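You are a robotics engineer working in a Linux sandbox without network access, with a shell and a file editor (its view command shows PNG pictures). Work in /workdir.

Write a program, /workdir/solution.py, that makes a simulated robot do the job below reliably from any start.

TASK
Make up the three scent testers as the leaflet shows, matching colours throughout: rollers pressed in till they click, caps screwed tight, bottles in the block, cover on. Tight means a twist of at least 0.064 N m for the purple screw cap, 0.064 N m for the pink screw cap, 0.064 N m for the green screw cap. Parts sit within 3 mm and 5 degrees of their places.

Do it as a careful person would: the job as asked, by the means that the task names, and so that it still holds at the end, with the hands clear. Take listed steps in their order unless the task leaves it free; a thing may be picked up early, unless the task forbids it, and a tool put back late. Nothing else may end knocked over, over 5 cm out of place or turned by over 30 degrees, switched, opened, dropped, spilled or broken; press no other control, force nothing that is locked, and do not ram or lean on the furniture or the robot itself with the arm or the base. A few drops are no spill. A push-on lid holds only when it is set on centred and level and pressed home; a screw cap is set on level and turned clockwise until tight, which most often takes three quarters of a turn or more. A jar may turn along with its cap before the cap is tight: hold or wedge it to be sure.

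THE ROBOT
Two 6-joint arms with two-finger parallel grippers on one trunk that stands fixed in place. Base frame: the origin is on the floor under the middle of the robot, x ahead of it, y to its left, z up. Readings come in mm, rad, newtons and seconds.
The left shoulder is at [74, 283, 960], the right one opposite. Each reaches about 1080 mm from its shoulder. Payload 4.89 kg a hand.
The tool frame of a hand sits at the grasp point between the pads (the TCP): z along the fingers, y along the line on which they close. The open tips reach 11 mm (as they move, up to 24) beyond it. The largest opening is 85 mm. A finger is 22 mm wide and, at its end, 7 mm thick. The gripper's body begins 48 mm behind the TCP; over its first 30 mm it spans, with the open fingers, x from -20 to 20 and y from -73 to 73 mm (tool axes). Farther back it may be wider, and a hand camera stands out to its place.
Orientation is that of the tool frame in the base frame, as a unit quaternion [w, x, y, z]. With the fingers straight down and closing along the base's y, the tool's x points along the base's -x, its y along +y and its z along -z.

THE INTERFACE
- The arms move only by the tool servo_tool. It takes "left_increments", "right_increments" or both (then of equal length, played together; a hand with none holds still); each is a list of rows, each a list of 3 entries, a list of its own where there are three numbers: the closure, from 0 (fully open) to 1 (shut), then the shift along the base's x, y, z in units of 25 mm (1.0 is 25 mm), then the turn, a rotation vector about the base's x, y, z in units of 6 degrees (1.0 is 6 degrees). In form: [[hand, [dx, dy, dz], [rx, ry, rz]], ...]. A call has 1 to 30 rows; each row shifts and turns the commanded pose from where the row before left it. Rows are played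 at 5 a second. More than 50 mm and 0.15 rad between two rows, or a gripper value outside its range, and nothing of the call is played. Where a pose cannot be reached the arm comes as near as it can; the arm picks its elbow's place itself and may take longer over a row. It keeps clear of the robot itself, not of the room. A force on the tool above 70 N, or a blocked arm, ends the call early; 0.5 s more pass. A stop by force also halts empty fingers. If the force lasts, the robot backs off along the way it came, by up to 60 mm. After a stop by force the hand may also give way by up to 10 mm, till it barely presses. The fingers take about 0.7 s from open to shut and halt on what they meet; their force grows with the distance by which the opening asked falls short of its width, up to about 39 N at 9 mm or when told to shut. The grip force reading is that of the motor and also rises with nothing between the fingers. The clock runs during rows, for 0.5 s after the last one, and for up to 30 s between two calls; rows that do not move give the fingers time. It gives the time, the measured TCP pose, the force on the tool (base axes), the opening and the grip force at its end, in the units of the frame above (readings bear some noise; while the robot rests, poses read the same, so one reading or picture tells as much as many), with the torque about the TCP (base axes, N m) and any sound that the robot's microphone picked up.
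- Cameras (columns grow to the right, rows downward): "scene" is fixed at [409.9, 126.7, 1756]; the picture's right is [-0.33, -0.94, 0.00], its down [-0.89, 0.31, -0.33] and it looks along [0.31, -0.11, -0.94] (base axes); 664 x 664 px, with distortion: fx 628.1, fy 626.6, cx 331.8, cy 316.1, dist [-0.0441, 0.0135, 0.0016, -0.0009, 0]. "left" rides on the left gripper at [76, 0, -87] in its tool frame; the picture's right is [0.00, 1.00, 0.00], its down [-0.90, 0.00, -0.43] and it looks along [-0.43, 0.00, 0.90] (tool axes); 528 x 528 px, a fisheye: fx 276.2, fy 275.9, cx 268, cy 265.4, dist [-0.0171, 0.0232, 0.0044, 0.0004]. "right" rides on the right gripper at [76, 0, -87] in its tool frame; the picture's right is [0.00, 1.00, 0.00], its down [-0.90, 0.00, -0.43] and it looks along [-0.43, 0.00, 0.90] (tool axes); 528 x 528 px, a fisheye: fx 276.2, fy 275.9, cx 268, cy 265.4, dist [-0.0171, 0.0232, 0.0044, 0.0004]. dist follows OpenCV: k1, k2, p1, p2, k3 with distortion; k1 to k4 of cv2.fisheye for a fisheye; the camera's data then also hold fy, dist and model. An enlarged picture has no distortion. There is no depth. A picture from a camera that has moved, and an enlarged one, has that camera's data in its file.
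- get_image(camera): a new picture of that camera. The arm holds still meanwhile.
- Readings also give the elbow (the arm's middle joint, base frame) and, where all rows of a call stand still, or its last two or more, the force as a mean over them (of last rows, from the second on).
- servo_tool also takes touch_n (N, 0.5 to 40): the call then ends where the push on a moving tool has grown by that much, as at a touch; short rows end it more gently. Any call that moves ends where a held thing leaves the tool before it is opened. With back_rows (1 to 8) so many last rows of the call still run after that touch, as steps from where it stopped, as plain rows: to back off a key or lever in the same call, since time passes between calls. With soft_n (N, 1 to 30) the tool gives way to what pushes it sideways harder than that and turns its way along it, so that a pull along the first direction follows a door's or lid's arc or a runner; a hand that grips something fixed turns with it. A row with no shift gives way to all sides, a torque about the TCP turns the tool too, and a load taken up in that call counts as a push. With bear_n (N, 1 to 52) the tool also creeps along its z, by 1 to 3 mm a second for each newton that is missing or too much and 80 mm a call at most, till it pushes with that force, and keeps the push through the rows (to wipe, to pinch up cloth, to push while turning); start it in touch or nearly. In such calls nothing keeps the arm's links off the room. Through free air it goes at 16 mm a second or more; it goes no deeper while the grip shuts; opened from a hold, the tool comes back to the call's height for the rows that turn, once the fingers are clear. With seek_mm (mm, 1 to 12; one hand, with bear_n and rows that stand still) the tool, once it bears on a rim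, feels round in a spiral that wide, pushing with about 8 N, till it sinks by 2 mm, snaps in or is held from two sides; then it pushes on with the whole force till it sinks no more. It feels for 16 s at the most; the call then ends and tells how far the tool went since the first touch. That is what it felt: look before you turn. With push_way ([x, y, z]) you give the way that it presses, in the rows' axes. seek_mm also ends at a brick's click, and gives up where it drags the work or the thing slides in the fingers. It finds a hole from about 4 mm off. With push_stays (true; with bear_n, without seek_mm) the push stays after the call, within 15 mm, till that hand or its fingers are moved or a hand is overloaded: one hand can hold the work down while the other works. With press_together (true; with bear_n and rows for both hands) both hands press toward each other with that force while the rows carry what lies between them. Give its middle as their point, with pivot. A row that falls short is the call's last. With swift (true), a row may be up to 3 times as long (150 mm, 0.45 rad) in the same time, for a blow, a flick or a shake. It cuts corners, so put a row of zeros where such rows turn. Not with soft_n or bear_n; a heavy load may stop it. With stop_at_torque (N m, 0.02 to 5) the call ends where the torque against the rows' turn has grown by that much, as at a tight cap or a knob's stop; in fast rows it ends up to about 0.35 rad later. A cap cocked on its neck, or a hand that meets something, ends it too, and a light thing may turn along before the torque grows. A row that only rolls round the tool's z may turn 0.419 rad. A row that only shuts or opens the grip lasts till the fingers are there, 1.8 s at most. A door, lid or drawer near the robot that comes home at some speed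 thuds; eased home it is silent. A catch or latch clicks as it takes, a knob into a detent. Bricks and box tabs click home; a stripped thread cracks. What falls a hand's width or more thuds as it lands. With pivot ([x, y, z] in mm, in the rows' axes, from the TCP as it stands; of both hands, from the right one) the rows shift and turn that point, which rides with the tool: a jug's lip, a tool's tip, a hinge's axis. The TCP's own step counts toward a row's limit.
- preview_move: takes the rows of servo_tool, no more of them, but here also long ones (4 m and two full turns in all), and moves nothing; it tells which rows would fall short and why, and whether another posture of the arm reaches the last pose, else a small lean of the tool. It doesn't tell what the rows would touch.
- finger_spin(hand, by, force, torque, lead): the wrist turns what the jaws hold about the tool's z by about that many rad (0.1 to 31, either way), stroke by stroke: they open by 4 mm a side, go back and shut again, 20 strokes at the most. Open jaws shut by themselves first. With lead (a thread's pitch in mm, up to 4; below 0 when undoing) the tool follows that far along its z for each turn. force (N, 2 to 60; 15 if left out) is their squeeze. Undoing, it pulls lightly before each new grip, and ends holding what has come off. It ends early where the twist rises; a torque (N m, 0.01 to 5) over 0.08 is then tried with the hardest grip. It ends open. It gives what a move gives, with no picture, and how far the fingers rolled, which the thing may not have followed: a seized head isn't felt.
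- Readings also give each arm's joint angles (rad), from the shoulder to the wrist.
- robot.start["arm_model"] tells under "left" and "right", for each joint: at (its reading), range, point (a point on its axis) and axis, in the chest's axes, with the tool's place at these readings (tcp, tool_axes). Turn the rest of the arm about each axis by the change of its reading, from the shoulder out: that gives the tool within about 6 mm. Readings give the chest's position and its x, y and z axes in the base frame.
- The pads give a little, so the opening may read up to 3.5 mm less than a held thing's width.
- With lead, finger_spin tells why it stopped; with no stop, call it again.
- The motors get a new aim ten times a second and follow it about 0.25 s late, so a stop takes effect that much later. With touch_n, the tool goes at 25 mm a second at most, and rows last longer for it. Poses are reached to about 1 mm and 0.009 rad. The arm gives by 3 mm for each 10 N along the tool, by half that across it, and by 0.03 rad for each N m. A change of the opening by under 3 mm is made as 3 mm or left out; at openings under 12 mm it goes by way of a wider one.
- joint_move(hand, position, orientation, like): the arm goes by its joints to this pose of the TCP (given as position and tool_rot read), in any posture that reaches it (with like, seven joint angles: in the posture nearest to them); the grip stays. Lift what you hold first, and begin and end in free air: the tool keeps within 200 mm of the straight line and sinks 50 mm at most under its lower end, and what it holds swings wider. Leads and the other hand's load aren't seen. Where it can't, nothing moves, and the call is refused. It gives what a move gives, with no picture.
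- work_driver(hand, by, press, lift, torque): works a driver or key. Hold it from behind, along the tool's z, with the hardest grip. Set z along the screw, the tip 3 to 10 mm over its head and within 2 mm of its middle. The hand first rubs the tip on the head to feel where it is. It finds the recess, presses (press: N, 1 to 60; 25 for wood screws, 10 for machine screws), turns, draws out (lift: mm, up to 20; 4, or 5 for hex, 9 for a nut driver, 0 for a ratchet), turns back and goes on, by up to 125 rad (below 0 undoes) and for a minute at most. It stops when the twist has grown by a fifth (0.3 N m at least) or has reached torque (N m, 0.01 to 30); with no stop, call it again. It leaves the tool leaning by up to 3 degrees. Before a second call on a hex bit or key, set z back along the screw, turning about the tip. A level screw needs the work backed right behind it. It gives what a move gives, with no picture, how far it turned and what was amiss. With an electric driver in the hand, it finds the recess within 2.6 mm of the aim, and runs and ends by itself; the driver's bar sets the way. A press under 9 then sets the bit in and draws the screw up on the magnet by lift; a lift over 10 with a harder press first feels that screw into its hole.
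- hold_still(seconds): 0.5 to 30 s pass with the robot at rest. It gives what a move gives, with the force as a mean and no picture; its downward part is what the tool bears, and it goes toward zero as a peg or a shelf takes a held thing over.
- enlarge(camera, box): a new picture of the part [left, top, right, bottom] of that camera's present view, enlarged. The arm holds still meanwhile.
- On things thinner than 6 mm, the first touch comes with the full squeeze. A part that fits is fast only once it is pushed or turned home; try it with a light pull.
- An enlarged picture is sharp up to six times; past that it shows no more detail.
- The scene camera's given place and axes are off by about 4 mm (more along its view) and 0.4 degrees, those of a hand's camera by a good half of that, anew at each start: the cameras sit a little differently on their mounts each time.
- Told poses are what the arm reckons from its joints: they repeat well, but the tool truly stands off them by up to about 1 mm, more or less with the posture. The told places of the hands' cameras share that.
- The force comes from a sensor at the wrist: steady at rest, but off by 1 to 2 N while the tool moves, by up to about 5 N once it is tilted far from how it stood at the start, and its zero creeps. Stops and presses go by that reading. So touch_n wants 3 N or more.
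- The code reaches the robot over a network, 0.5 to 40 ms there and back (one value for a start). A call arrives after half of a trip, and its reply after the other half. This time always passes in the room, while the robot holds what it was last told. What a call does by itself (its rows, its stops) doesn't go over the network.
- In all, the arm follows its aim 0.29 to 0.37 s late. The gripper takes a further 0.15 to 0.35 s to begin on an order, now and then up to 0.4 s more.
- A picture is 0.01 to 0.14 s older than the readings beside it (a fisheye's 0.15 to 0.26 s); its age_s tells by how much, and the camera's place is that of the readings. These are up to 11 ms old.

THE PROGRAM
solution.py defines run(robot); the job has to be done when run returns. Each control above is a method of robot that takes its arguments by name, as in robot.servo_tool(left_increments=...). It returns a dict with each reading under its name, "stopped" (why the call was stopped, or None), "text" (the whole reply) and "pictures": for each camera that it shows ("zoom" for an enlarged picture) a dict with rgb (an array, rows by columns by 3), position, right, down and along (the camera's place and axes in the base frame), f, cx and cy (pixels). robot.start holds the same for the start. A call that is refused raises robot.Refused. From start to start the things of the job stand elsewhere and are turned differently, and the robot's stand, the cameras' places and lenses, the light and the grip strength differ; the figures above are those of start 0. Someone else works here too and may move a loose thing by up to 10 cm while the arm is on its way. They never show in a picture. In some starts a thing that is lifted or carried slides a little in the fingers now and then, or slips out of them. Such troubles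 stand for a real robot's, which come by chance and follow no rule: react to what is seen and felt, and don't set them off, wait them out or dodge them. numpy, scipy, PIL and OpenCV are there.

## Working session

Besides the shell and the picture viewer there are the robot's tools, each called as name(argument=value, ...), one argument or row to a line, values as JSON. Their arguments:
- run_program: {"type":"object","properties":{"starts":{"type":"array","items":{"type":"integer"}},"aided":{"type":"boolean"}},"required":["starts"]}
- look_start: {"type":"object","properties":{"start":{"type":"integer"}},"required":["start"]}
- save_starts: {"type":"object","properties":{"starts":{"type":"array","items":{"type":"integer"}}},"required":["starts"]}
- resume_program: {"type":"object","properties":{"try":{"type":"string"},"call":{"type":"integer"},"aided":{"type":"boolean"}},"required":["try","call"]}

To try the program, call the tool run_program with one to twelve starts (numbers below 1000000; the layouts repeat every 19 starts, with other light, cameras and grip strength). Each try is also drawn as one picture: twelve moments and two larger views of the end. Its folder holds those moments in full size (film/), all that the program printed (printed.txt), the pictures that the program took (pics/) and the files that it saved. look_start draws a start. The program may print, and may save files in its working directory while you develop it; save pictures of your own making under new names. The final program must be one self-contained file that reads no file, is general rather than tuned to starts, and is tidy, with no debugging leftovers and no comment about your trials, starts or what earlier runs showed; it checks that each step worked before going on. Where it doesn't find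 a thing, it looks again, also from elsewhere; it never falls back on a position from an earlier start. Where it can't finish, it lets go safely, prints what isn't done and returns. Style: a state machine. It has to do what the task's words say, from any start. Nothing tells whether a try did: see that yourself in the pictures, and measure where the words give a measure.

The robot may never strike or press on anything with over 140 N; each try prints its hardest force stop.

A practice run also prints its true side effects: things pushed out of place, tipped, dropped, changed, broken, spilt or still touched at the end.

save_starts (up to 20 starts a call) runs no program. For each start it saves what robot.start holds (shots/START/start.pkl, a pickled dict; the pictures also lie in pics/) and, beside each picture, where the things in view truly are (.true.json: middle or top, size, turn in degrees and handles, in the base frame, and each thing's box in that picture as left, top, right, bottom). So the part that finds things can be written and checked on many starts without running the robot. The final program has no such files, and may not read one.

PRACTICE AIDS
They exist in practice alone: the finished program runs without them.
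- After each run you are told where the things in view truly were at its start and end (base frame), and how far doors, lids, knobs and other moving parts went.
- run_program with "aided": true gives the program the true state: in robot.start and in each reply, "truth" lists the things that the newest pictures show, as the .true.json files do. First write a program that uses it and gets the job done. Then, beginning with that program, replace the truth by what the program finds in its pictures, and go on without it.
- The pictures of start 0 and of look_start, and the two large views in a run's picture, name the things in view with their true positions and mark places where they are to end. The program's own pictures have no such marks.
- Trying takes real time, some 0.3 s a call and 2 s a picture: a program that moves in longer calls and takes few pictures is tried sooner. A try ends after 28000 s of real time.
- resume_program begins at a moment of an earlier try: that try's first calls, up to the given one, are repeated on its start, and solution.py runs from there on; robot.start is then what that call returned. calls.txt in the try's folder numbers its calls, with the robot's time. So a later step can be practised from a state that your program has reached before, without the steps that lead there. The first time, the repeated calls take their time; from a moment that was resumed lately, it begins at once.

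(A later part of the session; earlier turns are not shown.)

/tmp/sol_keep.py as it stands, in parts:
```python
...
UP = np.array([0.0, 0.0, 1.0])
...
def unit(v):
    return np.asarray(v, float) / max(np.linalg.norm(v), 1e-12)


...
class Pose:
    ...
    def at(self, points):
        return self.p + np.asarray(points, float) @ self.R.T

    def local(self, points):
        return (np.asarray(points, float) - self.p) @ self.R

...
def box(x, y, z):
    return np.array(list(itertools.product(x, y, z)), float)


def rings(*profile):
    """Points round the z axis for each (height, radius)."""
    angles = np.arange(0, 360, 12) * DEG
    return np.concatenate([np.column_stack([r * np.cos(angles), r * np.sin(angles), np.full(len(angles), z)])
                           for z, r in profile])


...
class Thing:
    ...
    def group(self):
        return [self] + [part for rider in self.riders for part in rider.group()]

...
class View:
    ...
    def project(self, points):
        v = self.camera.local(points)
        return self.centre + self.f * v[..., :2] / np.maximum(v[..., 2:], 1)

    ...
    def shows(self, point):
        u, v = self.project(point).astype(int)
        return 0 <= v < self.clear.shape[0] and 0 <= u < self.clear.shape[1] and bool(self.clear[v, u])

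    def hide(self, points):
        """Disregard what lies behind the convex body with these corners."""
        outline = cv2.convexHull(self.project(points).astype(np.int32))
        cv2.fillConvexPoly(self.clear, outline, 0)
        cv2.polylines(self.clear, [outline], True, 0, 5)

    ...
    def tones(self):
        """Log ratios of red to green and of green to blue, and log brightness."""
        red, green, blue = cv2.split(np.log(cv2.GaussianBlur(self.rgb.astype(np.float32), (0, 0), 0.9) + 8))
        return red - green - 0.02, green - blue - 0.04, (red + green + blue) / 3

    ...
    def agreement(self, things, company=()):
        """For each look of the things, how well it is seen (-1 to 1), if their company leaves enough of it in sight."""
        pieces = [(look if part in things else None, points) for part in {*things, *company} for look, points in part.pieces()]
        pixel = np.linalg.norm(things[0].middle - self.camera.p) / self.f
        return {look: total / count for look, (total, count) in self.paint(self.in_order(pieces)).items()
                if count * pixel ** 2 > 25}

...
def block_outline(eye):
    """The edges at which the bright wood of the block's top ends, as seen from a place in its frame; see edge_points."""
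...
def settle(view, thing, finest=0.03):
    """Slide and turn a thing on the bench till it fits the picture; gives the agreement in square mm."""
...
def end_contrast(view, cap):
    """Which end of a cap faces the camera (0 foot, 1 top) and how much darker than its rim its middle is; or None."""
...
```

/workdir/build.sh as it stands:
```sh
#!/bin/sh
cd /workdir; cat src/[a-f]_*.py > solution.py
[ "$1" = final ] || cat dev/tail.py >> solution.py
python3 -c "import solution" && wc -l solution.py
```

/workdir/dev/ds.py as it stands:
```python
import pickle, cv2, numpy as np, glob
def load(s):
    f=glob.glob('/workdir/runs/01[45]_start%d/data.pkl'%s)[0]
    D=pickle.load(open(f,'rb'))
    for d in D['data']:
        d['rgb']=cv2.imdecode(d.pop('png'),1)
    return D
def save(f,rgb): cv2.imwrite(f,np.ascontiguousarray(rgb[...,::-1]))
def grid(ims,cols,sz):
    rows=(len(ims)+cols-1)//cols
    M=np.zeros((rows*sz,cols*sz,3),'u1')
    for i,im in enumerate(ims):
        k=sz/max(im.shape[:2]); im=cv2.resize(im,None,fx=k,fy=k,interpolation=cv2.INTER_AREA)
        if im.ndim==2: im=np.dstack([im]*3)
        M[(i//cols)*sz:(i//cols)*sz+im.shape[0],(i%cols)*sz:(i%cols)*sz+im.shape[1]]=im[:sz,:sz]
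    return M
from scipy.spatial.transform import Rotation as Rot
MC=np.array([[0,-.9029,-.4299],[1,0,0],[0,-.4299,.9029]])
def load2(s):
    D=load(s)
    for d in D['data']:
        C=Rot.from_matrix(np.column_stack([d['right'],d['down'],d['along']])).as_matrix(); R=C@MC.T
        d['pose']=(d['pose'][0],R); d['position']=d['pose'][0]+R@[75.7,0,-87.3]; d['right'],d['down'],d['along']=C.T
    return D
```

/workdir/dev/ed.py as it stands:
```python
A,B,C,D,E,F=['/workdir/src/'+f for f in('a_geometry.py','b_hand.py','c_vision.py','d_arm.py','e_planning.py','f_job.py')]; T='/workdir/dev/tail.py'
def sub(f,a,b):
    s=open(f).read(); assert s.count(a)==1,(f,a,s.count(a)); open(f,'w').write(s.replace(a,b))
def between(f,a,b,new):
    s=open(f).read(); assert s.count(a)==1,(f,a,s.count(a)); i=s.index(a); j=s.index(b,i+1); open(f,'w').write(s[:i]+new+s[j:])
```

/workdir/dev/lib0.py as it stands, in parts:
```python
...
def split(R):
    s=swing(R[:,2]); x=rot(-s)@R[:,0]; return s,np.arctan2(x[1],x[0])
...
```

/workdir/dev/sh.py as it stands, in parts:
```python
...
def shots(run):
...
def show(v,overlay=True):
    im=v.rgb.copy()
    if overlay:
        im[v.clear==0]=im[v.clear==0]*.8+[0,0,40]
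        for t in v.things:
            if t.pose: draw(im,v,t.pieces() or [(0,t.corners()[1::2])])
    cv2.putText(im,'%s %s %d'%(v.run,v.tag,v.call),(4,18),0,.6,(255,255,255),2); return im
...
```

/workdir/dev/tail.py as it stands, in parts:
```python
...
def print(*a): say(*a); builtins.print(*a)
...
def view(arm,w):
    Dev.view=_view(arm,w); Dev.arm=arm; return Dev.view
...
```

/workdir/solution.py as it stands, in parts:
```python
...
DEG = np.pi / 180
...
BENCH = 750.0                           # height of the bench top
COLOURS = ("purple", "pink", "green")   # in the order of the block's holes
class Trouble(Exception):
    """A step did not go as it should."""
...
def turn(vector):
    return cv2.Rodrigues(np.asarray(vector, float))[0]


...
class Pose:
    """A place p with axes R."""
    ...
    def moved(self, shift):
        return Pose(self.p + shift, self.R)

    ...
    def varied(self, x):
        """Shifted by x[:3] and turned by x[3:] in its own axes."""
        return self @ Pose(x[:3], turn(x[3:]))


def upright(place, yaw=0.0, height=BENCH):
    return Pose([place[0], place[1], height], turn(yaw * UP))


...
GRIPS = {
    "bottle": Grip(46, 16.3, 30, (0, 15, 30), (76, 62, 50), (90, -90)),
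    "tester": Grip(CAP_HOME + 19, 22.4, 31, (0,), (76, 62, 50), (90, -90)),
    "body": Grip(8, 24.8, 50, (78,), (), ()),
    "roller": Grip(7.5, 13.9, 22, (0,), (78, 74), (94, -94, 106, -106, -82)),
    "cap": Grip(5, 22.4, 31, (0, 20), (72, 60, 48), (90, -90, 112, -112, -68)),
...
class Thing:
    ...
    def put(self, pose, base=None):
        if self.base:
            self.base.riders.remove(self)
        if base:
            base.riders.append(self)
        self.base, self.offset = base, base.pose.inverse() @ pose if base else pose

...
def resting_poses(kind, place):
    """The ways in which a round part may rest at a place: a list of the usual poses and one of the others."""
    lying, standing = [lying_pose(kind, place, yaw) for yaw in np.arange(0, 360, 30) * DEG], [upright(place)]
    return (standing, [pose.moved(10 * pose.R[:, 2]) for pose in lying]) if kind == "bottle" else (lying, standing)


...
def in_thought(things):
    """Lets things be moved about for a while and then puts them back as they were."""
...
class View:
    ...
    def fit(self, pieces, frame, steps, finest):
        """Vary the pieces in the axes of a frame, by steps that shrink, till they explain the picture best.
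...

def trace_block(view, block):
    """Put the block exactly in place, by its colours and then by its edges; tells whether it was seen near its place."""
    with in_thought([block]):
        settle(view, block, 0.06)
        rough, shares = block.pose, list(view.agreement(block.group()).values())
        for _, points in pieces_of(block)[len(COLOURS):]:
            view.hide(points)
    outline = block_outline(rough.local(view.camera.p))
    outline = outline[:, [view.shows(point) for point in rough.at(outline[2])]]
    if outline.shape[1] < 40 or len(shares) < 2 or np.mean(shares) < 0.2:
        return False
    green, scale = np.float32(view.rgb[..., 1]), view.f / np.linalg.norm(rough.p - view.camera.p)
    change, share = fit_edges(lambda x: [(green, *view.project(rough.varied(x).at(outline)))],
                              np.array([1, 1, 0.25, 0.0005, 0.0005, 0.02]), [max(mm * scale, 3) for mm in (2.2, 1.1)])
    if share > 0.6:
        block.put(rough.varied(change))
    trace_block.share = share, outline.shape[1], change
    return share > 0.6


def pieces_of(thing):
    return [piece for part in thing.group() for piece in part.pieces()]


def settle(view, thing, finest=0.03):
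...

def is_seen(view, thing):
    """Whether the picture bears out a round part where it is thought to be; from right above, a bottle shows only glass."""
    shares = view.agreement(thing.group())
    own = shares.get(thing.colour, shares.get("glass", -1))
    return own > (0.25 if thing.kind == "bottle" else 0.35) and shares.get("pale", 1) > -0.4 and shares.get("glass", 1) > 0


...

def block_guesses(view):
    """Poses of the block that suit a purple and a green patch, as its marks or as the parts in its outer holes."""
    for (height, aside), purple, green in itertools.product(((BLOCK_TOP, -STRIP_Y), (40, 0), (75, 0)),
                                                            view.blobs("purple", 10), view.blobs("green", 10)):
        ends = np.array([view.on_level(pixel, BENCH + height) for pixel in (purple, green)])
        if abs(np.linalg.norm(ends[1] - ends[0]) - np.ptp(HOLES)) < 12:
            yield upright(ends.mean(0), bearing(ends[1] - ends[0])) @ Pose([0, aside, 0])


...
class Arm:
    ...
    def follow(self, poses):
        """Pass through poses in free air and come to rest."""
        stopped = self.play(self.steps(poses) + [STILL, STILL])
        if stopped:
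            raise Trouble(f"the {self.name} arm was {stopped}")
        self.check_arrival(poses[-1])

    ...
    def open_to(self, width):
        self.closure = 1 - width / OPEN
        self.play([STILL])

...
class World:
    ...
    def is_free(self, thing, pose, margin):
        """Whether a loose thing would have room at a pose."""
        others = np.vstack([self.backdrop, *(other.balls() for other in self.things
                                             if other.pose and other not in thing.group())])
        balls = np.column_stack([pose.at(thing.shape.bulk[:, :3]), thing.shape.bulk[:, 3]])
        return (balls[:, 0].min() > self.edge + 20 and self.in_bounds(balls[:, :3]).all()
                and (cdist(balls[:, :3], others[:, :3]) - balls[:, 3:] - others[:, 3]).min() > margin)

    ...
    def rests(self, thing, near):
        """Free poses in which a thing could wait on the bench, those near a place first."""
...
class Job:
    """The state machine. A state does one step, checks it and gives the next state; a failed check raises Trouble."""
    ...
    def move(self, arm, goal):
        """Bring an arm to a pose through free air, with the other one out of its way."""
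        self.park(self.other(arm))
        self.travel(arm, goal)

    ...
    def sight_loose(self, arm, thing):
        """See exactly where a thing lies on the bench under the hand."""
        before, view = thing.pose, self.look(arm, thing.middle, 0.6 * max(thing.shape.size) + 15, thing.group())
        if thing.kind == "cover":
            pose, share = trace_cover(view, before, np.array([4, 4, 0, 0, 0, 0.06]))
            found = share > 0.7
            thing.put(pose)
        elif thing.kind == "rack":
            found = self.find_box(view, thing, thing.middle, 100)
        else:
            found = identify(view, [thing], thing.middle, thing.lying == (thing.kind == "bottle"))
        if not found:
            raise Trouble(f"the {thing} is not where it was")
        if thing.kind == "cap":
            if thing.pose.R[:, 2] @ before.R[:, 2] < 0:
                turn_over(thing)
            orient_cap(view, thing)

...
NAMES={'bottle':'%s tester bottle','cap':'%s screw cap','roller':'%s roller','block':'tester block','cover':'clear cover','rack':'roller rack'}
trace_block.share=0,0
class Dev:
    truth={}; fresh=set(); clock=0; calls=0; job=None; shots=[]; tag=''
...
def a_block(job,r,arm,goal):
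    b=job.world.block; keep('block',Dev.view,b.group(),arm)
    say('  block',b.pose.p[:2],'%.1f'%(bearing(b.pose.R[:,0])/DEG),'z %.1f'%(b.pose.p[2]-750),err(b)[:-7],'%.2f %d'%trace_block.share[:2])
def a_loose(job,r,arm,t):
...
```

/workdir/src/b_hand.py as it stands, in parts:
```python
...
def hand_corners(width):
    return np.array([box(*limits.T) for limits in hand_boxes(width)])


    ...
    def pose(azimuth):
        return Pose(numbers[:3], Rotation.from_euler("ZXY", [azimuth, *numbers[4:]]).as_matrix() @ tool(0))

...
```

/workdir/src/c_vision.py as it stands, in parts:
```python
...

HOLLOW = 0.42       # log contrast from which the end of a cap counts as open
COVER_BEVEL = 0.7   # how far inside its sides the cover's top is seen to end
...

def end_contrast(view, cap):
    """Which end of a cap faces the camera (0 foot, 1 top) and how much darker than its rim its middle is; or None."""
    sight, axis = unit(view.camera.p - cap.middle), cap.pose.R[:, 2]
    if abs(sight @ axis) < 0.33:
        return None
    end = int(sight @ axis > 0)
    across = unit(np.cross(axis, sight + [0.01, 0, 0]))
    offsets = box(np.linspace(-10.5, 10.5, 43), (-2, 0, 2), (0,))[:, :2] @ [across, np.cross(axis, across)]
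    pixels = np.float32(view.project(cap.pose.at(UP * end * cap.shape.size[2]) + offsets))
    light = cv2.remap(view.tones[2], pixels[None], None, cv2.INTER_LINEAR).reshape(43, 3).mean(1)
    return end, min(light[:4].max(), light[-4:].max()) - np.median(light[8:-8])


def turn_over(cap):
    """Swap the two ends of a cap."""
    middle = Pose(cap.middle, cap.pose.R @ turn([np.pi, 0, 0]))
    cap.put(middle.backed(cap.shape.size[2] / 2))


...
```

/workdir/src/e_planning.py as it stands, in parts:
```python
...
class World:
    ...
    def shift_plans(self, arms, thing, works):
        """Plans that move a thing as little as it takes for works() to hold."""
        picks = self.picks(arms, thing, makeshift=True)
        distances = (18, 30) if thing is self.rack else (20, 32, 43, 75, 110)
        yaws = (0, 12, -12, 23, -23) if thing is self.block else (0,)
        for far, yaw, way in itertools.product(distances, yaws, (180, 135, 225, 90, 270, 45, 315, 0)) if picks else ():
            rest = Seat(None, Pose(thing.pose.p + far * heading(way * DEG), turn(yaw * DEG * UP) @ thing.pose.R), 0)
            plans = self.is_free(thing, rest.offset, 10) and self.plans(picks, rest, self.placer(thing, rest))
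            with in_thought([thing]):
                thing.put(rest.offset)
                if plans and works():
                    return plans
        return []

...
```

```bash
cd /workdir; for s in 7 8 9 10 11; do echo "=== $s"; grep -B4 -E "Trouble" runs/026_start$s/log.txt | grep -v -E "^--|not found|searched|  rack err|cap err \[.*(180|17.|-?[0-9]) tilt 90$" | sed 's/the commanded pose is now the measured one//' | cut -c1-170 | head -22; grep "truth moved" runs/026_start$s/log.txt | cut -c1-150| head -3; done
```

```text
=== 7
  44 #38 FETCH green bottle right 0 26 
  53 #41   hover green bottle err [-0.5 -0.5  0. ] 0 tilt 0 {'gl': 0.36, 'gr': 0.57} 
  59 #46   grasp 16.5 [0.3 0.3 0.2]
  60 #47    !! ['stopped in row 3 (right hand): the held thing left the tool; '] [666.7, -80.1, 852.3] [-0.2, -0.2, -0.5]
  60 #47 Trouble: the green bottle slipped out of the fingers
 344 #228 FETCH pink cap left 60 23 
 356 #232   hover pink cap err [-1.1  0.4  0.5] -0 tilt 90 {'pi': 0.96} (1, np.float32(0.14159894))
 362 #237   grasp 22.9 [ 0.2 -0.9  0.3]
 363 #238    !! ['stopped in row 3 (left hand): the held thing left the tool; '] [665.2, -247.3, 808.7] [-0.4, 0.8, -1.9]
 363 #238 Trouble: the pink cap slipped out of the fingers
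=== 8
 615 #363   hover purple cap err [-0.3 -0.   0.5] -0 tilt 90 {'pu': 0.98} (1, np.float32(-0.04199648))
 621 #368   grasp 22.8 [-0.3 -0.3  0. ]
 623 #370   lifted err [0.4 0.1 0.2] 81 tilt 90 tool [0.3 0.3 0.1] w 22.8 F [-0.7  0.8  0.4]
 629 #372   block [842.8 139.5] 19.6 z 0.5 err [-0.2 -0.5  0.5] -0 1.00 144
 629 #372 Trouble: the block is not where it was
 748 #435    !! ['touch'] [787.5, 117.0, 855.5] [-0.1, 1.4, 0.9]
 751 #437    !! ['touch'] [789.0, 116.4, 855.5] [-0.8, 1.4, 0.4]
 754 #439    !! ['touch'] [791.8, 116.6, 855.5] [-0.5, 1.1, 0.8]
 754 #439   lowered [ 2.4 -1.9 23.7] F [-0.5  1.1  0.8]
 754 #439 Trouble: the purple cap did not come to stand at its place
=== 9
  50 #38 FETCH green bottle left 15 23 
  63 #42   hover green bottle err [ 0.1 -0.1  0. ] 0 tilt 0 {'gl': 0.32, 'gr': 0.33} 
  69 #47   grasp 16.5 [-0.3 -0.2 -0.2]
  70 #48    !! ['stopped in row 3 (left hand): the held thing left the tool; '] [856.7, -47.9, 853.7] [-0.5, 0.1, -0.4]
  70 #48 Trouble: the green bottle slipped out of the fingers
 846 #483   grasp 54.0 [-0.9 -0.2  0.5]
 847 #485   lifted err [-0.4  0.9 -0.4] 0 tilt 0 tool [-0.  -0.9 -0.4] w 54.0 F [-0.6 -0.2 -2.3]
 849 #486    !! ['stopped in row 5 (left hand): the held thing left the tool; '] [768.4, 268.1, 950.8] [-0.1, -0.2, -0.9]
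 849 #486   block [825.6 130.1] 98.4 z 0.3 err [-0.4  0.1  0.3] 0 0.95 131
 849 #486 Trouble: the cover slipped out of the fingers
 854 #489    ** truth moved clear cover [771.0, 271.0, 821.0] -> [788.0, 226.0, 793.0] 22.0 60
 854 #489    ** truth moved clear cover [771.0, 271.0, 821.0] -> [788.0, 226.0, 793.0] 22.0 60
=== 10
  45 #36 FETCH block left 12 21 to rest [863.5  45.8 750. ]
  59 #40    ** truth moved tester block [883.0, 47.0, 765.0] -> [869.0, -7.0, 765.0] 81.0 0
  59 #40   block [883.5  45.8] 80.4 z -0.0 err [14.5 52.8 -0. ] -1 1.00 232
  59 #40 Trouble: the block is not where it was
 188 #133    !! ['touch'] [857.0, 32.5, 827.7] [0.6, -0.4, 0.5]
 188 #133   lowered [-0.2  0.4  0.2] F [ 0.6 -0.4  0.5]
 190 #135 FETCH purple bottle left 15 23 
 196 #138   hover purple bottle err [0.9 0.6 0. ] 0 tilt 0 {'gl': 0.16, 'pu': -0.07} 
 196 #138 Trouble: the purple bottle is not where it was
 215 #157        cover err [ 0.4 -3.4  0. ] 1 tilt 0
 215 #157 FETCH purple bottle right 15 23 
 226 #160   hover purple bottle err [ 0.7 -0.7  0. ] 0 tilt 0 {'gl': 0.15, 'pu': -0.4} 
 226 #160 Trouble: the purple bottle is not where it was
  59 #40    ** truth moved tester block [883.0, 47.0, 765.0] -> [869.0, -7.0, 765.0] 81.0 0
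=== 11
 150 #106   grasp 14.1 [-0.1 -0.4 -0.9]
 151 #108   lifted err [-0.4 -1.3 -0.4] 21 tilt 94 tool [-0.5  1.3 -0.3] w 14.1 F [ 0.2  1.5 -1.1]
 154 #109    !! ['stopped in row 11 (left hand): the held thing left the tool; '] [736.4, -154.7, 821.3] [0.3, -0.5, -1.1]
 154 #109   block [840.3 124.7] -65.4 z -0.3 err [-0.7 -1.3 -0.3] -0 0.95 169
 154 #109 Trouble: the pink roller slipped out of the fingers
 202 #143 FETCH pink roller left 78 39 to rest [821.1  29.2 758. ]
 206 #146   hover pink roller err [-0.6 -1.1  0.2] 85 tilt 94 {'pi': 0.86, 'pa': 0.7} 
 210 #148    !! ['touch'] [739.8, -170.3, 795.0] [0.5, 0.7, -1.1]
 210 #148   grasp 22.0 [-3.6  3.4 17.9]
 210 #148 Trouble: the fingers met something on their way to the pink roller
 160 #112    ** truth moved pink roller [749.0, -226.0, 790.0] -> [753.0, -182.0, 757.0] 49.0 94
```

```bash
cd /workdir; sed -n '/Trouble: the block is not/,/did not come/p' runs/026_start8/log.txt | grep -v touch | cut -c1-170;  sed -n '/did not come/,/SCREWED/p' runs/026_start8/log.txt | grep -E "held|hover|lifted|lowered" | cut -c1-170; sed -n '/Trouble: the pink roller slipped/,/met something/p' runs/026_start11/log.txt | cut -c1-170; cat > /tmp/t.py <<'EOF'
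import sys; sys.path.insert(0,'/workdir/dev')
from sh import *
want={'026_start8':(372,374,406,408,410),'026_start10':(138,160),'026_start11':(146,)}
ims=[]
for r,c in want.items():
    S=shots(r)
    ims+=[show(v) for v in S if v.call in c or (r=='026_start8' and 400<v.call<420 and v.tag in('block','held'))]
save('/tmp/a.png',grid(ims,3,480))
EOF
OMP_NUM_THREADS=1 python3 /tmp/t.py
```

```text
 629 #372 Trouble: the block is not where it was
 632 #375   lifted err [-0.4  0.1 -0.2] 0 tilt 0 tool [ 0.3 -0.   0.4] w 22.8 F [-1.9  0.7 -0.5]
 644 #378   held err [0.1 0.  0.1] -38 tilt 90 tool [ 0.  -0.1  0.1] w 22.8 F [-0.6  0.5 -1. ]
 648 #381   lowered [0.6 0.2 0.1] F [-0.6  0.7  0.2]
 672 #392 searched; missing []
 672 #392        purple cap err [-2.  -1.  -0.5] -90 tilt 90
 672 #392 FETCH purple cap left 72 17 
 683 #396   hover purple cap err [ 0.2 -0.9 -0.5] 90 tilt 90 {'pu': 0.79} (0, np.float32(0.5104263))
 683 #396 FETCH purple cap left 72 23 
 691 #400   hover purple cap err [-0.  -1.2 -0.5] 90 tilt 90 {'pu': 0.98} (1, np.float32(0.302248))
 698 #405   grasp 22.8 [ 0.3  0.4 -0.2]
 699 #407   lifted err [ 0.2 -1.5  0.5] 91 tilt 90 tool [-1.3  0.2  0.9] w 22.8 F [ 0.1  0.2 -0.7]
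 710 #410   block [842.5 139.8] 19.8 z 0.3 err [-0.5 -0.2  0.3] -0 0.97 124
 713 #412   held err [ 0.6 -0.2  1.8] 0 tilt 179 tool [-1.8 -0.5  0.1] w 22.8 F [-0.3  1.3 -0.3]
 754 #439   lowered [ 2.4 -1.9 23.7] F [-0.5  1.1  0.8]
 754 #439 Trouble: the purple cap did not come to stand at its place
 757 #442   lifted err [ 0.2 -0.   1.5] 0 tilt 180 tool [-1.5 -0.1  0.2] w 22.8 F [-0.5  1.4 -0.8]
 762 #444   held err [0.9 0.5 0.3] 96 tilt 89 tool [-0.8  0.5  0.6] w 22.8 F [ 0.2  0.2 -0.4]
 766 #448   lowered [ 0.4  0.2 -0.2] F [ 0.1 -0.3 -0.2]
 798 #462   hover purple cap err [ 1.3 -0.2 -0.5] -90 tilt 90 {'pu': 0.94} (0, np.float32(0.9494901))
 805 #465   hover purple cap err [ 1.5 -0.7 -0.5] -91 tilt 90 {'pu': 0.91} (1, np.float32(0.1436553))
 813 #472   lifted err [1.5 0.1 0. ] -90 tilt 90 tool [ 1.3 -0.1 -0.7] w 22.5 F [ 0.4  0.1 -0.6]
 824 #477   held err [ 0.5  0.2 -0.9] 0 tilt 0 tool [ 0.6 -0.2 -0.8] w 22.5 F [-0.1  0.9  0.1]
 830 #480   lowered [-0.  -0.6 -1.1] F [0.2 1.5 1. ]
 154 #109 Trouble: the pink roller slipped out of the fingers
 160 #112    ** truth moved pink roller [749.0, -226.0, 790.0] -> [753.0, -182.0, 757.0] 49.0 94
 172 #125 searched; missing []
 172 #125        pink roller err [-0.9  0.2  0.2] 84 tilt 94
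 172 #125 FETCH pink cap left 48 18 to rest [ 749.8 -147.6  761.5]
 186 #129   hover pink cap err [-1.7 -1.   0.5] 0 tilt 90 {'pi': 0.97} (1, np.float32(-0.034623146))
 192 #134   grasp 22.8 [0.1 0.4 0.2]
 194 #136   lifted err [-1.9 -1.4  0.2] 118 tilt 90 tool [-0.9  1.9  1.1] w 22.8 F [ 1.3  2.2 -1.7]
 195 #138   held err [-2.  -1.1 -0.7] 144 tilt 91 tool [-1.6  1.7  0.5] w 22.8 F [ 1.6  2.5 -0.7]
 199 #141    !! ['touch'] [721.8, -138.6, 775.8] [0.9, 2.2, -0.4]
 199 #141   lowered [-0.2 -0.1 -0.3] F [ 0.9  2.2 -0.4]
 202 #143 FETCH pink roller left 78 39 to rest [821.1  29.2 758. ]
 206 #146   hover pink roller err [-0.6 -1.1  0.2] 85 tilt 94 {'pi': 0.86, 'pa': 0.7} 
 210 #148    !! ['touch'] [739.8, -170.3, 795.0] [0.5, 0.7, -1.1]
 210 #148   grasp 22.0 [-3.6  3.4 17.9]
 210 #148 Trouble: the fingers met something on their way to the pink roller
```

View /tmp/a.png

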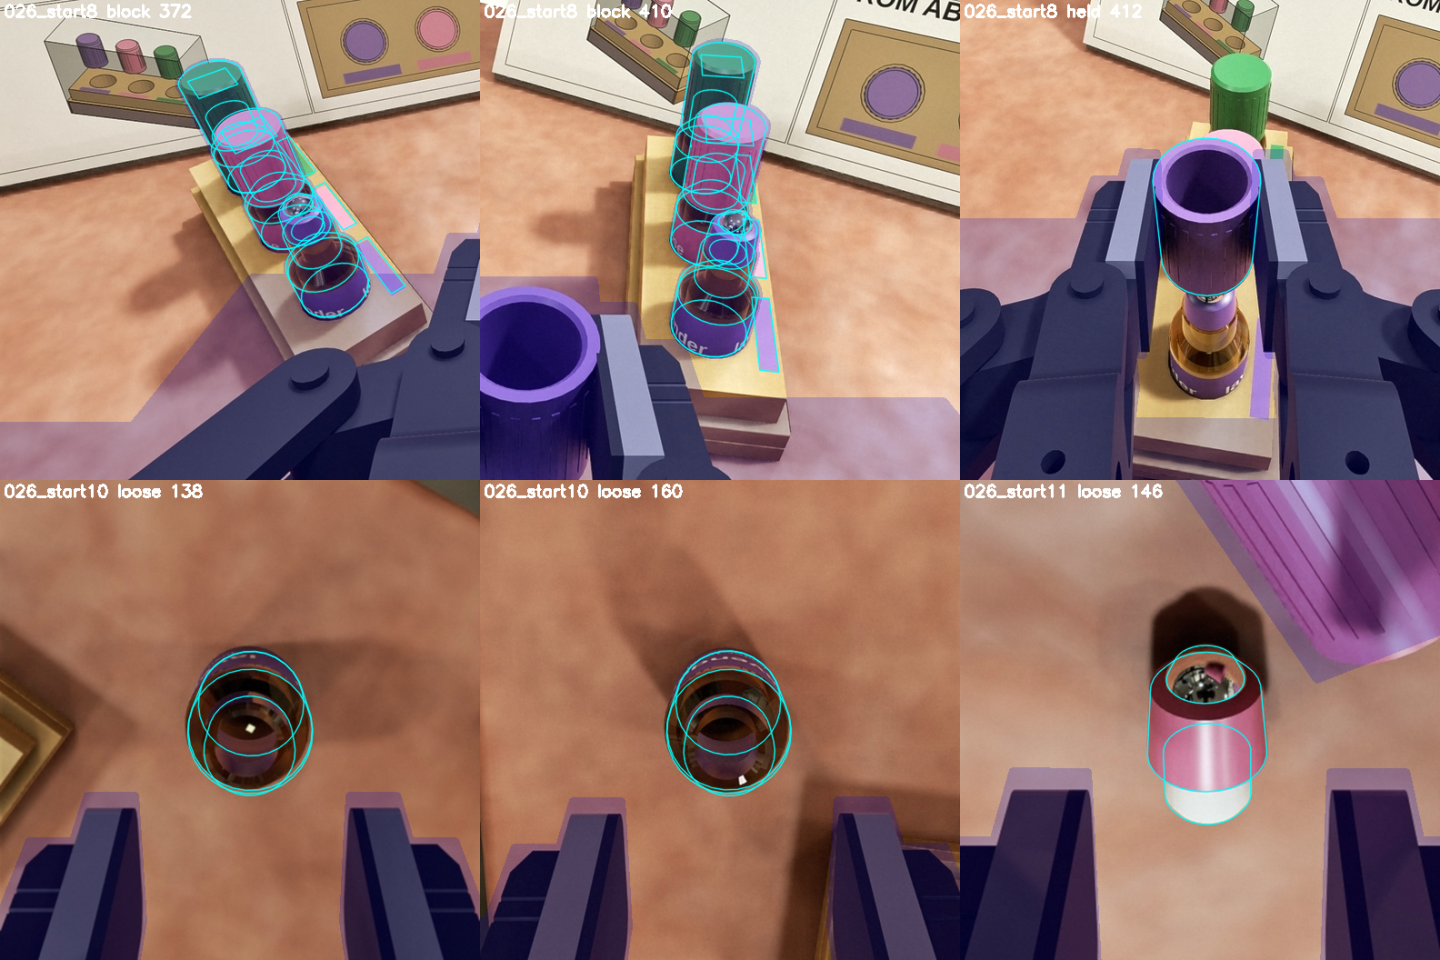

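```bash
cd /workdir; cat > dev/k5.py <<'EOF'
import sys; sys.path.insert(0,'/workdir/dev')
from sh import *
ims=[]
for r in sorted(glob.glob('/workdir/runs/02[2-9]*/shots.pkl')):
    r=r.split('/')[-2]
    for v in shots(r):
        t=v.things[0]
        if v.tag=='loose' and t.kind=='cap' and t.pose:
            e=end_contrast(v,t)
            if e is None: print(r,v.call,None); continue
            u=v.project(t.pose.at(UP*31*e[0])); h=v.f*19/np.linalg.norm(t.middle-v.camera.p)
            M=np.array([[70/h,0,70-u[0]*70/h],[0,70/h,70-u[1]*70/h]]); im=cv2.warpAffine(v.rgb,M,(140,140))
            cv2.putText(im,'%.2f %s/%d'%(e[1],r[9:],v.call),(2,12),0,.45,(255,255,255),1); ims.append((e[1],im))
ims.sort(key=lambda a:a[0]); print(len(ims))
ims=[i for _,i in ims]; ims+=[ims[0]*0]*(-len(ims)%10)
save('/tmp/a.png',np.vstack([np.hstack(ims[i:i+10]) for i in range(0,len(ims),10)]))
EOF
OMP_NUM_THREADS=1 python3 dev/k5.py
```

```text
63
```

View /tmp/a.png

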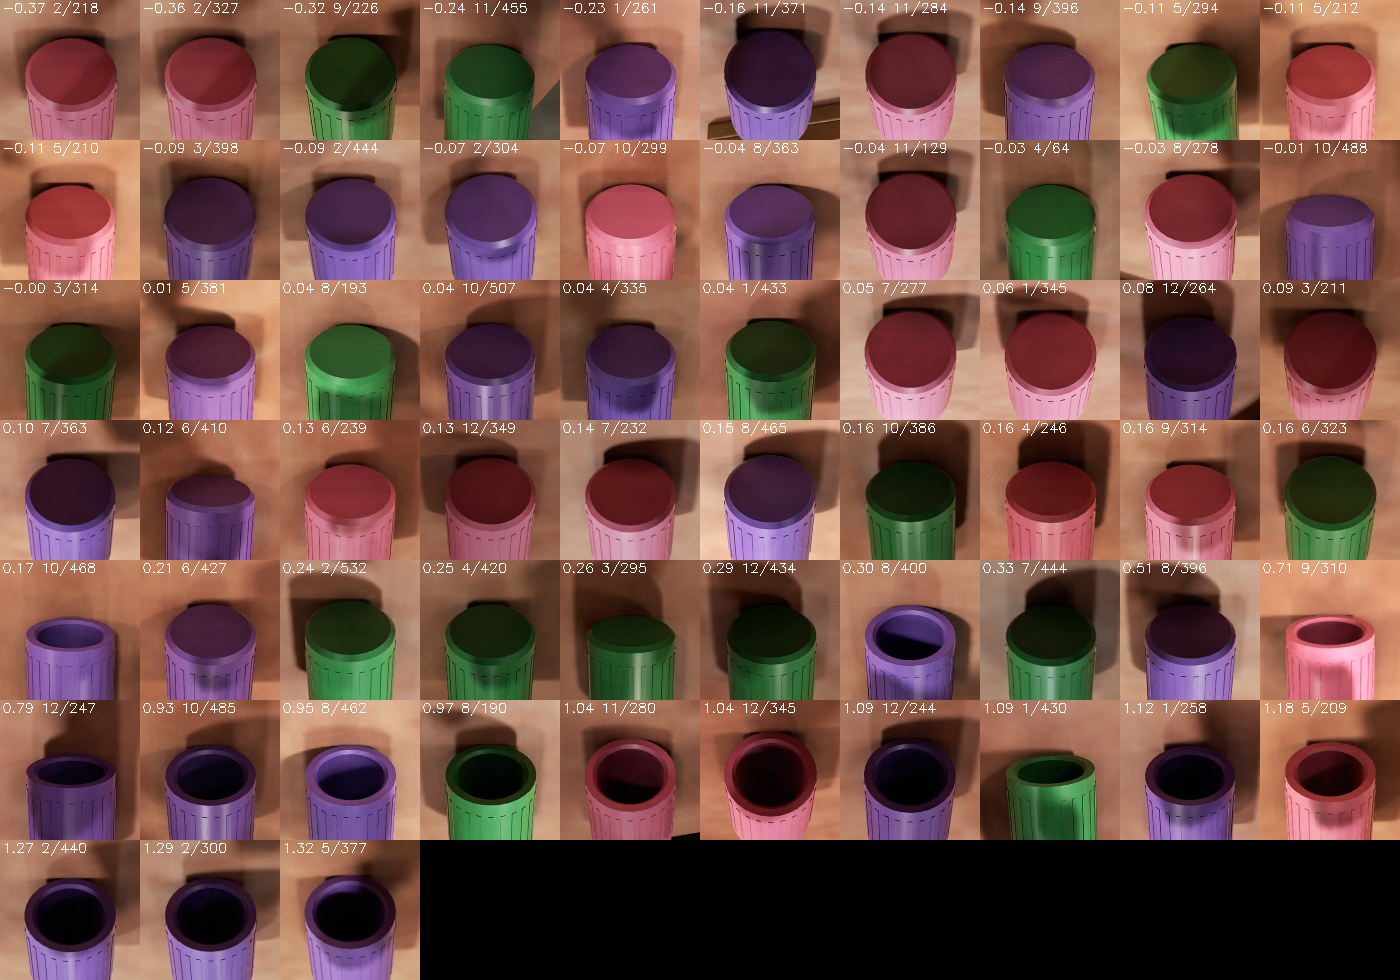

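```bash
cd /workdir; cat > dev/k6.py <<'EOF'
import sys; sys.path.insert(0,'/workdir/dev')
from sh import *
OPEN_={('10',468),('8',400),('9',310),('12',247),('10',485),('8',462),('8',190),('11',280),('12',345),('12',244),('1',430),('1',258),('5',209),('2',440),('2',300),('5',377)}
def feat(view,cap,R,rin):
    sight, axis = unit(view.camera.p - cap.middle), cap.pose.R[:, 2]
    end = int(sight @ axis > 0)
    disc=rings(*[(end*31,r) for r in rin]); 
    pts=cap.pose.at(disc[None]+box(np.linspace(-1.2,1.2,7),np.linspace(-1.2,1.2,7),(0,))[:,None]*R)
    L=cv2.remap(view.tones[2],np.float32(view.project(pts)),None,cv2.INTER_LINEAR)
    A=np.column_stack([disc[:,:2],np.ones(len(disc))]); res=L-L@np.linalg.pinv(A).T@A.T
    return abs(res).mean(1).min(), abs(L[:,:30]-L[:,30:60]).mean(1).min(), np.percentile(abs(L[:,:30]-L[:,30:60]),60,axis=1).min()
D=[]
for r in sorted(glob.glob('/workdir/runs/02[2-6]*/shots.pkl')):
    r=r.split('/')[-2]
    for v in shots(r):
        t=v.things[0]
        if v.tag=='loose' and t.kind=='cap' and t.pose: D.append((v,t,(r[9:],v.call) in OPEN_))
np.set_printoptions(precision=3)
y=np.array([d[2] for d in D]); print(y.sum())
for R in(1,1.6):
  for rin in((9.7,7.7,5,2.5),(9.9,7.5,5,2.5),(9.4,7,4)):
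    F=np.array([feat(v,t,R,rin) for v,t,_ in D])
    for k in range(3): print(R,rin,k,np.sort(F[~y,k])[-4:],np.sort(F[y,k])[:4])
EOF
OMP_NUM_THREADS=1 python3 dev/k6.py
```

```text
16
1 (9.7, 7.7, 5, 2.5) 0 [0.063 0.07  0.075 0.08 ] [0.1   0.191 0.2   0.229]
1 (9.7, 7.7, 5, 2.5) 1 [0.054 0.055 0.061 0.062] [0.138 0.247 0.26  0.282]
1 (9.7, 7.7, 5, 2.5) 2 [0.049 0.052 0.054 0.06 ] [0.104 0.199 0.213 0.229]
1 (9.9, 7.5, 5, 2.5) 0 [0.064 0.075 0.08  0.083] [0.103 0.197 0.215 0.24 ]
1 (9.9, 7.5, 5, 2.5) 1 [0.078 0.084 0.086 0.099] [0.147 0.266 0.298 0.31 ]
1 (9.9, 7.5, 5, 2.5) 2 [0.067 0.072 0.074 0.077] [0.13  0.209 0.246 0.256]
1 (9.4, 7, 4) 0 [0.06  0.065 0.067 0.085] [0.106 0.192 0.197 0.221]
1 (9.4, 7, 4) 1 [0.055 0.061 0.063 0.067] [0.134 0.288 0.29  0.306]
1 (9.4, 7, 4) 2 [0.048 0.051 0.052 0.06 ] [0.13  0.167 0.221 0.244]
1.6 (9.7, 7.7, 5, 2.5) 0 [0.064 0.076 0.079 0.087] [0.099 0.19  0.193 0.228]
1.6 (9.7, 7.7, 5, 2.5) 1 [0.061 0.065 0.067 0.082] [0.149 0.235 0.241 0.252]
1.6 (9.7, 7.7, 5, 2.5) 2 [0.057 0.061 0.064 0.065] [0.136 0.169 0.174 0.215]
1.6 (9.9, 7.5, 5, 2.5) 0 [0.068 0.081 0.081 0.083] [0.103 0.199 0.202 0.233]
1.6 (9.9, 7.5, 5, 2.5) 1 [0.074 0.091 0.099 0.105] [0.16  0.246 0.26  0.28 ]
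1.6 (9.9, 7.5, 5, 2.5) 2 [0.067 0.069 0.074 0.082] [0.151 0.152 0.211 0.243]
1.6 (9.4, 7, 4) 0 [0.065 0.068 0.071 0.082] [0.107 0.19  0.2   0.24 ]
1.6 (9.4, 7, 4) 1 [0.061 0.065 0.067 0.073] [0.133 0.247 0.262 0.281]
1.6 (9.4, 7, 4) 2 [0.055 0.058 0.061 0.062] [0.13  0.175 0.179 0.186]
```

```bash
cd /workdir; cat > /tmp/e.py <<'EOF'
exec(open('/workdir/dev/ed.py').read())
between(C,'def end_contrast','def turn_over','''def end_contrast(view, cap):
    """Which end of a cap faces the camera (0 foot, 1 top) and how much its rim differs from what lies within; or None."""
    facing = unit(view.camera.p - cap.middle) @ cap.pose.R[:, 2]
    if abs(facing) < 0.33:
        return None
    end, shifts = int(facing > 0), box(*[np.linspace(-1.2, 1.2, 7)] * 2, (0,))[:, None]
    rim, within = (cv2.remap(view.tones[2], np.float32(view.project(cap.pose.at(ring + shifts))), None, cv2.INTER_LINEAR)
                   for ring in (rings((end * cap.shape.size[2], radius)) for radius in (9.6, 7.5)))
    return end, abs(rim - within).mean(1).min()


''')
sub(C,'HOLLOW = 0.42       # log','HOLLOW = 0.1        # log')
sub(E,'''        distances = (18, 30) if thing is self.rack else (20, 32, 43, 75, 110)
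''','''        distances = {"rack": (18, 30), "block": (20, 32, 43, 75)}.get(thing.kind, (45, 75, 110, 25))
''')
EOF
python3 /tmp/e.py; cat > /tmp/t.py <<'EOF'
import sys; sys.path.insert(0,'/workdir/dev')
from sh import *
np.set_printoptions(precision=2)
for r in sorted(glob.glob('/workdir/runs/02[2-9]*/shots.pkl')):
  r=r.split('/')[-2]; out=[]
  for v in shots(r):
    if v.tag!='block': continue
    b=v.things[0]
    v.clear[:]=1
    for c in hand_corners(round(v.width))[:9]: v.hide(v.hand.at(c))
    s=v.agreement(b.group())
    if len(s)<2 or np.mean(list(s.values()))<.4: print(r,v.call,{k:round(float(x),2) for k,x in s.items()})
EOF
OMP_NUM_THREADS=1 python3 /tmp/t.py | tail -22; grep -h "  block \[" runs/02[2-6]*/log.txt | awk '{print $(NF-1), $NF}' | sort -n | head -12 | tr '\n' ';';  grep -h "  block \[" runs/02[2-6]*/log.txt | awk '{print $NF}' | sort -n | head -12 | tr '\n' ' '
```

```text
022_start5 107 {'glass': 0.45, 'pink': 0.23, 'green': 0.34, 'purple': 0.43}
022_start5 138 {'purple': 0.29, 'glass': 0.44, 'pink': 0.12, 'green': 0.41}
023_start5 98 {'glass': 0.45, 'pink': 0.23, 'green': 0.34, 'purple': 0.44}
023_start5 139 {'purple': 0.32, 'glass': 0.44, 'pink': 0.17, 'green': 0.41}
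024_start2 200 {'glass': 0.48, 'green': -1.0, 'pink': -1.0}
024_start4 134 {'glass': 0.37, 'purple': 0.17, 'pink': 0.25, 'green': 0.73}
024_start4 204 {'purple': 0.33, 'glass': 0.41, 'pink': 0.43, 'green': 0.34}
024_start6 90 {'glass': 0.38, 'purple': -0.25, 'green': 0.84, 'pink': 0.51}
024_start6 131 {'glass': 0.36, 'purple': 0.24, 'pink': 0.46, 'green': 0.49}
024_start6 312 {'green': 0.46, 'glass': 0.41, 'purple': 0.04, 'pink': 0.55}
024_start6 364 {'green': 0.54, 'pink': 0.37, 'glass': 0.37, 'purple': 0.31}
024_start6 468 {'pink': 0.73, 'green': 0.56, 'purple': -0.21, 'glass': 0.34}
026_start10 40 {'purple': -1.0, 'pink': -1.0, 'green': -1.0}
026_start11 109 {}
026_start7 484 {'pink': 0.75, 'purple': 0.58, 'green': -0.07, 'glass': 0.23}
026_start9 151 {'green': 0.32, 'glass': 0.4, 'pink': 0.13, 'purple': 0.28}
026_start9 184 {'green': 0.3, 'pink': 0.35, 'glass': 0.4, 'purple': 0.33}
026_start9 216 {'pink': 0.37, 'purple': 0.24, 'green': 0.25, 'glass': 0.4}
026_start9 268 {'green': 0.46, 'glass': 0.36, 'pink': 0.27, 'purple': 0.4}
026_start9 486 {'green': 0.59, 'glass': 0.4, 'pink': -0.01}
0.68 143;0.71 83;0.73 110;0.76 112;0.76 130;0.76 136;0.78 127;0.78 92;0.80 123;0.80 129;0.81 112;0.81 115;76 77 78 80 82 82 83 84 84 86 87 91 
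```

```bash
cd /workdir; cat > /tmp/t.py <<'EOF'
import sys; sys.path.insert(0,'/workdir/dev')
from sh import *
v=[v for v in shots('026_start8') if v.call==372][0]; b=v.things[0]
o=block_outline(b.pose.local(v.camera.p)); print(o.shape[1],sum(v.shows(p) for p in b.pose.at(o[2])))
im=show(v)
for p in b.pose.at(o[2]): cv2.circle(im,tuple(v.project(p).astype(int)),2,(0,255,0) if v.shows(p) else (255,0,0),-1)
save('/tmp/a.png',im)
v.clear[:]=1
for c in hand_corners(round(v.width))[:9]: v.hide(v.hand.at(c))
print(b.pose.p); settle(v,b,.06); print(b.pose.p,v.agreement(b.group()))
EOF
OMP_NUM_THREADS=1 python3 /tmp/t.py
```

```text
232 32
[842.8 139.5 750.5]
[841.7 139.1 750.5] {'purple': np.float64(0.6991961722294203), 'glass': np.float64(0.33063458712969607), 'pink': np.float64(0.8623545608181971), 'green': np.float64(0.7458050388883002)}
```

View /tmp/a.png

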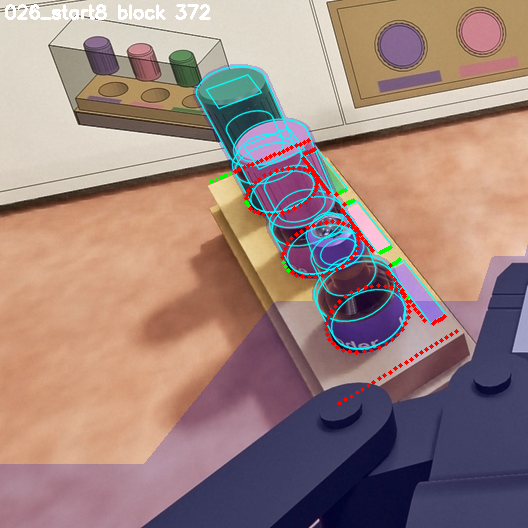

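```bash
cd /workdir; cat > /tmp/e.py <<'EOF'
exec(open('/workdir/dev/ed.py').read())
between(C,'def trace_block','def pieces_of','''def trace_block(view, block):
    """Put the block exactly in place, by its colours and then by its edges; tells whether it was seen near its place."""
    with in_thought([block]):
        settle(view, block, 0.06)
        rough, shares = block.pose, list(view.agreement(block.group()).values())
        for _, points in pieces_of(block)[len(COLOURS):]:
            view.hide(points)
    if len(shares) < 2 or np.mean(shares) < 0.2:
        return False
    outline = block_outline(rough.local(view.camera.p))
    outline = outline[:, [view.shows(point) for point in rough.at(outline[2])]]
    if outline.shape[1] >= 40:
        green, scale = np.float32(view.rgb[..., 1]), view.f / np.linalg.norm(rough.p - view.camera.p)
        change, share = fit_edges(lambda x: [(green, *view.project(rough.varied(x).at(outline)))],
                                  np.array([1, 1, 0.25, 0.0005, 0.0005, 0.02]), [max(mm * scale, 3) for mm in (2.2, 1.1)])
        if share > 0.6:
            block.put(rough.varied(change))
            return True
    if np.mean(shares) > 0.45:
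        block.put(rough)
    return np.mean(shares) > 0.45


''')
between(C,'def is_seen','def block_guesses','''def is_seen(view, thing, expected):
    """Whether the picture bears out a round part; its glass will do for a bottle that was expected there."""
    shares = view.agreement(thing.group())
    if expected and shares.get("glass", 0) > 0.08 and shares.get(thing.colour, 0) > -0.6:
        return True
    return (shares.get(thing.colour, -1) > (0.25 if thing.kind == "bottle" else 0.35)
            and shares.get("pale", 1) > -0.4 and shares.get("glass", 1) > 0)


def identify(view, things, place, tumbled, expected=False):
    """Put that one of some round parts in place which explains the picture near a place best, and give it; or None.

    Bottles are taken to stand and other parts to lie, unless they may have tumbled."""
    def rough(thing, pose):
        thing.put(pose)
        return view.fit(pieces_of(thing), pose, np.zeros(6), 2)[1]

    best = 0, None, None
    for thing in things:
        with in_thought([thing]):
            for poses in resting_poses(thing.kind, place)[:1 + tumbled]:
                for pose in sorted(poses, key=partial(rough, thing))[-2:]:
                    thing.put(pose)
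                    start, area = thing.middle, settle(view, thing, 0.12)
                    if area > best[0] and np.linalg.norm(thing.middle - start) < 16 and is_seen(view, thing, expected):
                        best = area, thing, thing.pose
    _, thing, pose = best
    if thing:
        thing.put(pose)
        settle(view, thing)
    return thing


''')
sub(F,'thing.lying == (thing.kind == "bottle"))','thing.lying == (thing.kind == "bottle"), expected=True)')
sub(T,"trace_block.share=0,0\n","""_fe=fit_edges
def fit_edges(m,s,r):
    x,sh=_fe(m,s,r); Dev.share=sh; return x,sh
_tb=trace_block
def trace_block(v,b):
    Dev.share=-1; return _tb(v,b)
""")
sub(T,"'%.2f %d'%trace_block.share[:2]","'%.2f'%Dev.share")
s=open(T).read()
s+='''
INJECT=[]
exec(open('/workdir/dev/inject.txt').read()) if False else None
'''
EOF
python3 /tmp/e.py; cat > dev/inject.py <<'EOF'

# ---- fault injection: (kind, grip is tester, n-th such delivery, tilt about tool y in deg, height of foot)
SETBACKS=12
INJECT={('bottle',False,1):(55,8),('cap',False,1):(None,25),('bottle',True,2):(-50,10),('roller',False,3):(None,60)}
COUNT=Counter()
_deliver=Job.deliver
def deliver(job):
    arm=job.holder; t=arm.load; key=(t.kind,t.grip is GRIPS['tester']); COUNT[key]+=1
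    what=INJECT.get((*key,COUNT[key]))
    if not what: return _deliver(job)
    tilt,h=what; print('INJECT',t,what)
    if tilt:
        for rest in job.world.rests(t,t.pose.p):
            if job.world.is_free(t,upright(rest.p),55): break
        job.move(arm,arm.pose.moved((rest.p-t.pose.p)*[1,1,0]))
        Rm=turn(arm.pose.R[:,1]*tilt*DEG); foot=t.pose.p
        arm.follow([Pose(foot+Rm@(arm.pose.p-foot)+UP*(BENCH+h+10-foot[2]),Rm@arm.pose.R)])
    else: arm.follow([arm.pose.moved(UP*(h-32))])
    t.put(None); arm.open_to(50); arm.open_to(50); arm.follow([arm.pose.moved(UP*40)])
    raise Trouble('injected drop')
Job.deliver=deliver
EOF
./build.sh; cat dev/inject.py >> solution.py; python3 -c "import solution"
```

```text
1735 solution.py
```

run_program(
  starts=[15],
  aided=true,
)

```text
start 15: the program ran to its end; ended at 1096 s after 734 calls; force stops 0; side effects: none; picture: runs/027_start15/film.png
truly, at the start (base frame, mm): tester block middle [795.0, 24.0, 765.0], turned 172.0 degrees; purple tester bottle middle [829.0, 117.0, 779.0], turned 21.0 degrees; pink tester bottle middle [771.0, 291.0, 779.0], turned -152.0 degrees; green tester bottle middle [744.0, -57.0, 779.0], turned -133.0 degrees; clear cover middle [872.0, 302.0, 789.0], turned 117.0 degrees; purple roller middle [763.0, -162.0, 757.0], turned -109.0 degrees; purple screw cap middle [811.0, -205.0, 761.0], turned 55.0 degrees; pink roller middle [785.0, 225.0, 757.0], turned 14.0 degrees; pink screw cap middle [899.0, -39.0, 761.0], turned -1.0 degrees; green roller middle [845.0, -137.0, 757.0], turned 130.0 degrees; green screw cap middle [836.0, -65.0, 761.0], turned 89.0 degrees; roller rack middle [900.0, -140.0, 756.0], turned -90.0 degrees
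truly, at the end (base frame, mm): tester block middle [794.0, 25.0, 765.0], turned 172.0 degrees; purple tester bottle middle [836.0, 19.0, 787.0], turned 66.0 degrees; pink tester bottle middle [794.0, 25.0, 787.0], turned -176.0 degrees; green tester bottle middle [753.0, 31.0, 787.0], turned -130.0 degrees; clear cover middle [872.0, 302.0, 789.0], turned 117.0 degrees; purple roller middle [836.0, 19.0, 820.0], turned -80.0 degrees; purple screw cap middle [811.0, -205.0, 761.0], turned 55.0 degrees; pink roller middle [794.0, 25.0, 820.0], turned 90.0 degrees; pink screw cap middle [906.0, -39.0, 762.0], turned 91.0 degrees; green roller middle [858.0, -155.0, 762.0], turned -56.0 degrees; green screw cap middle [836.0, -65.0, 761.0], turned 89.0 degrees
INJECT purple bottle (55, 8)
Trouble: the left arm fell short
INJECT green roller (None, 60)
Trouble: injected drop
INJECT pink cap (None, 25)
Trouble: injected drop
Trouble: the green roller is not where it was
Trouble: the green roller is not where it was
Trouble: the green roller is not where it was
Trouble: the green roller is not where it was
Trouble: the green roller is not where it was
Trouble: the green roller is not where it was
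Trouble: the green roller is not where it was
Trouble: the green roller is not where it was
Trouble: the green roller is not where it was
Not done: cover, purple bottle, pink bottle, green bottle, green roller, purple cap, pink cap, green cap
```

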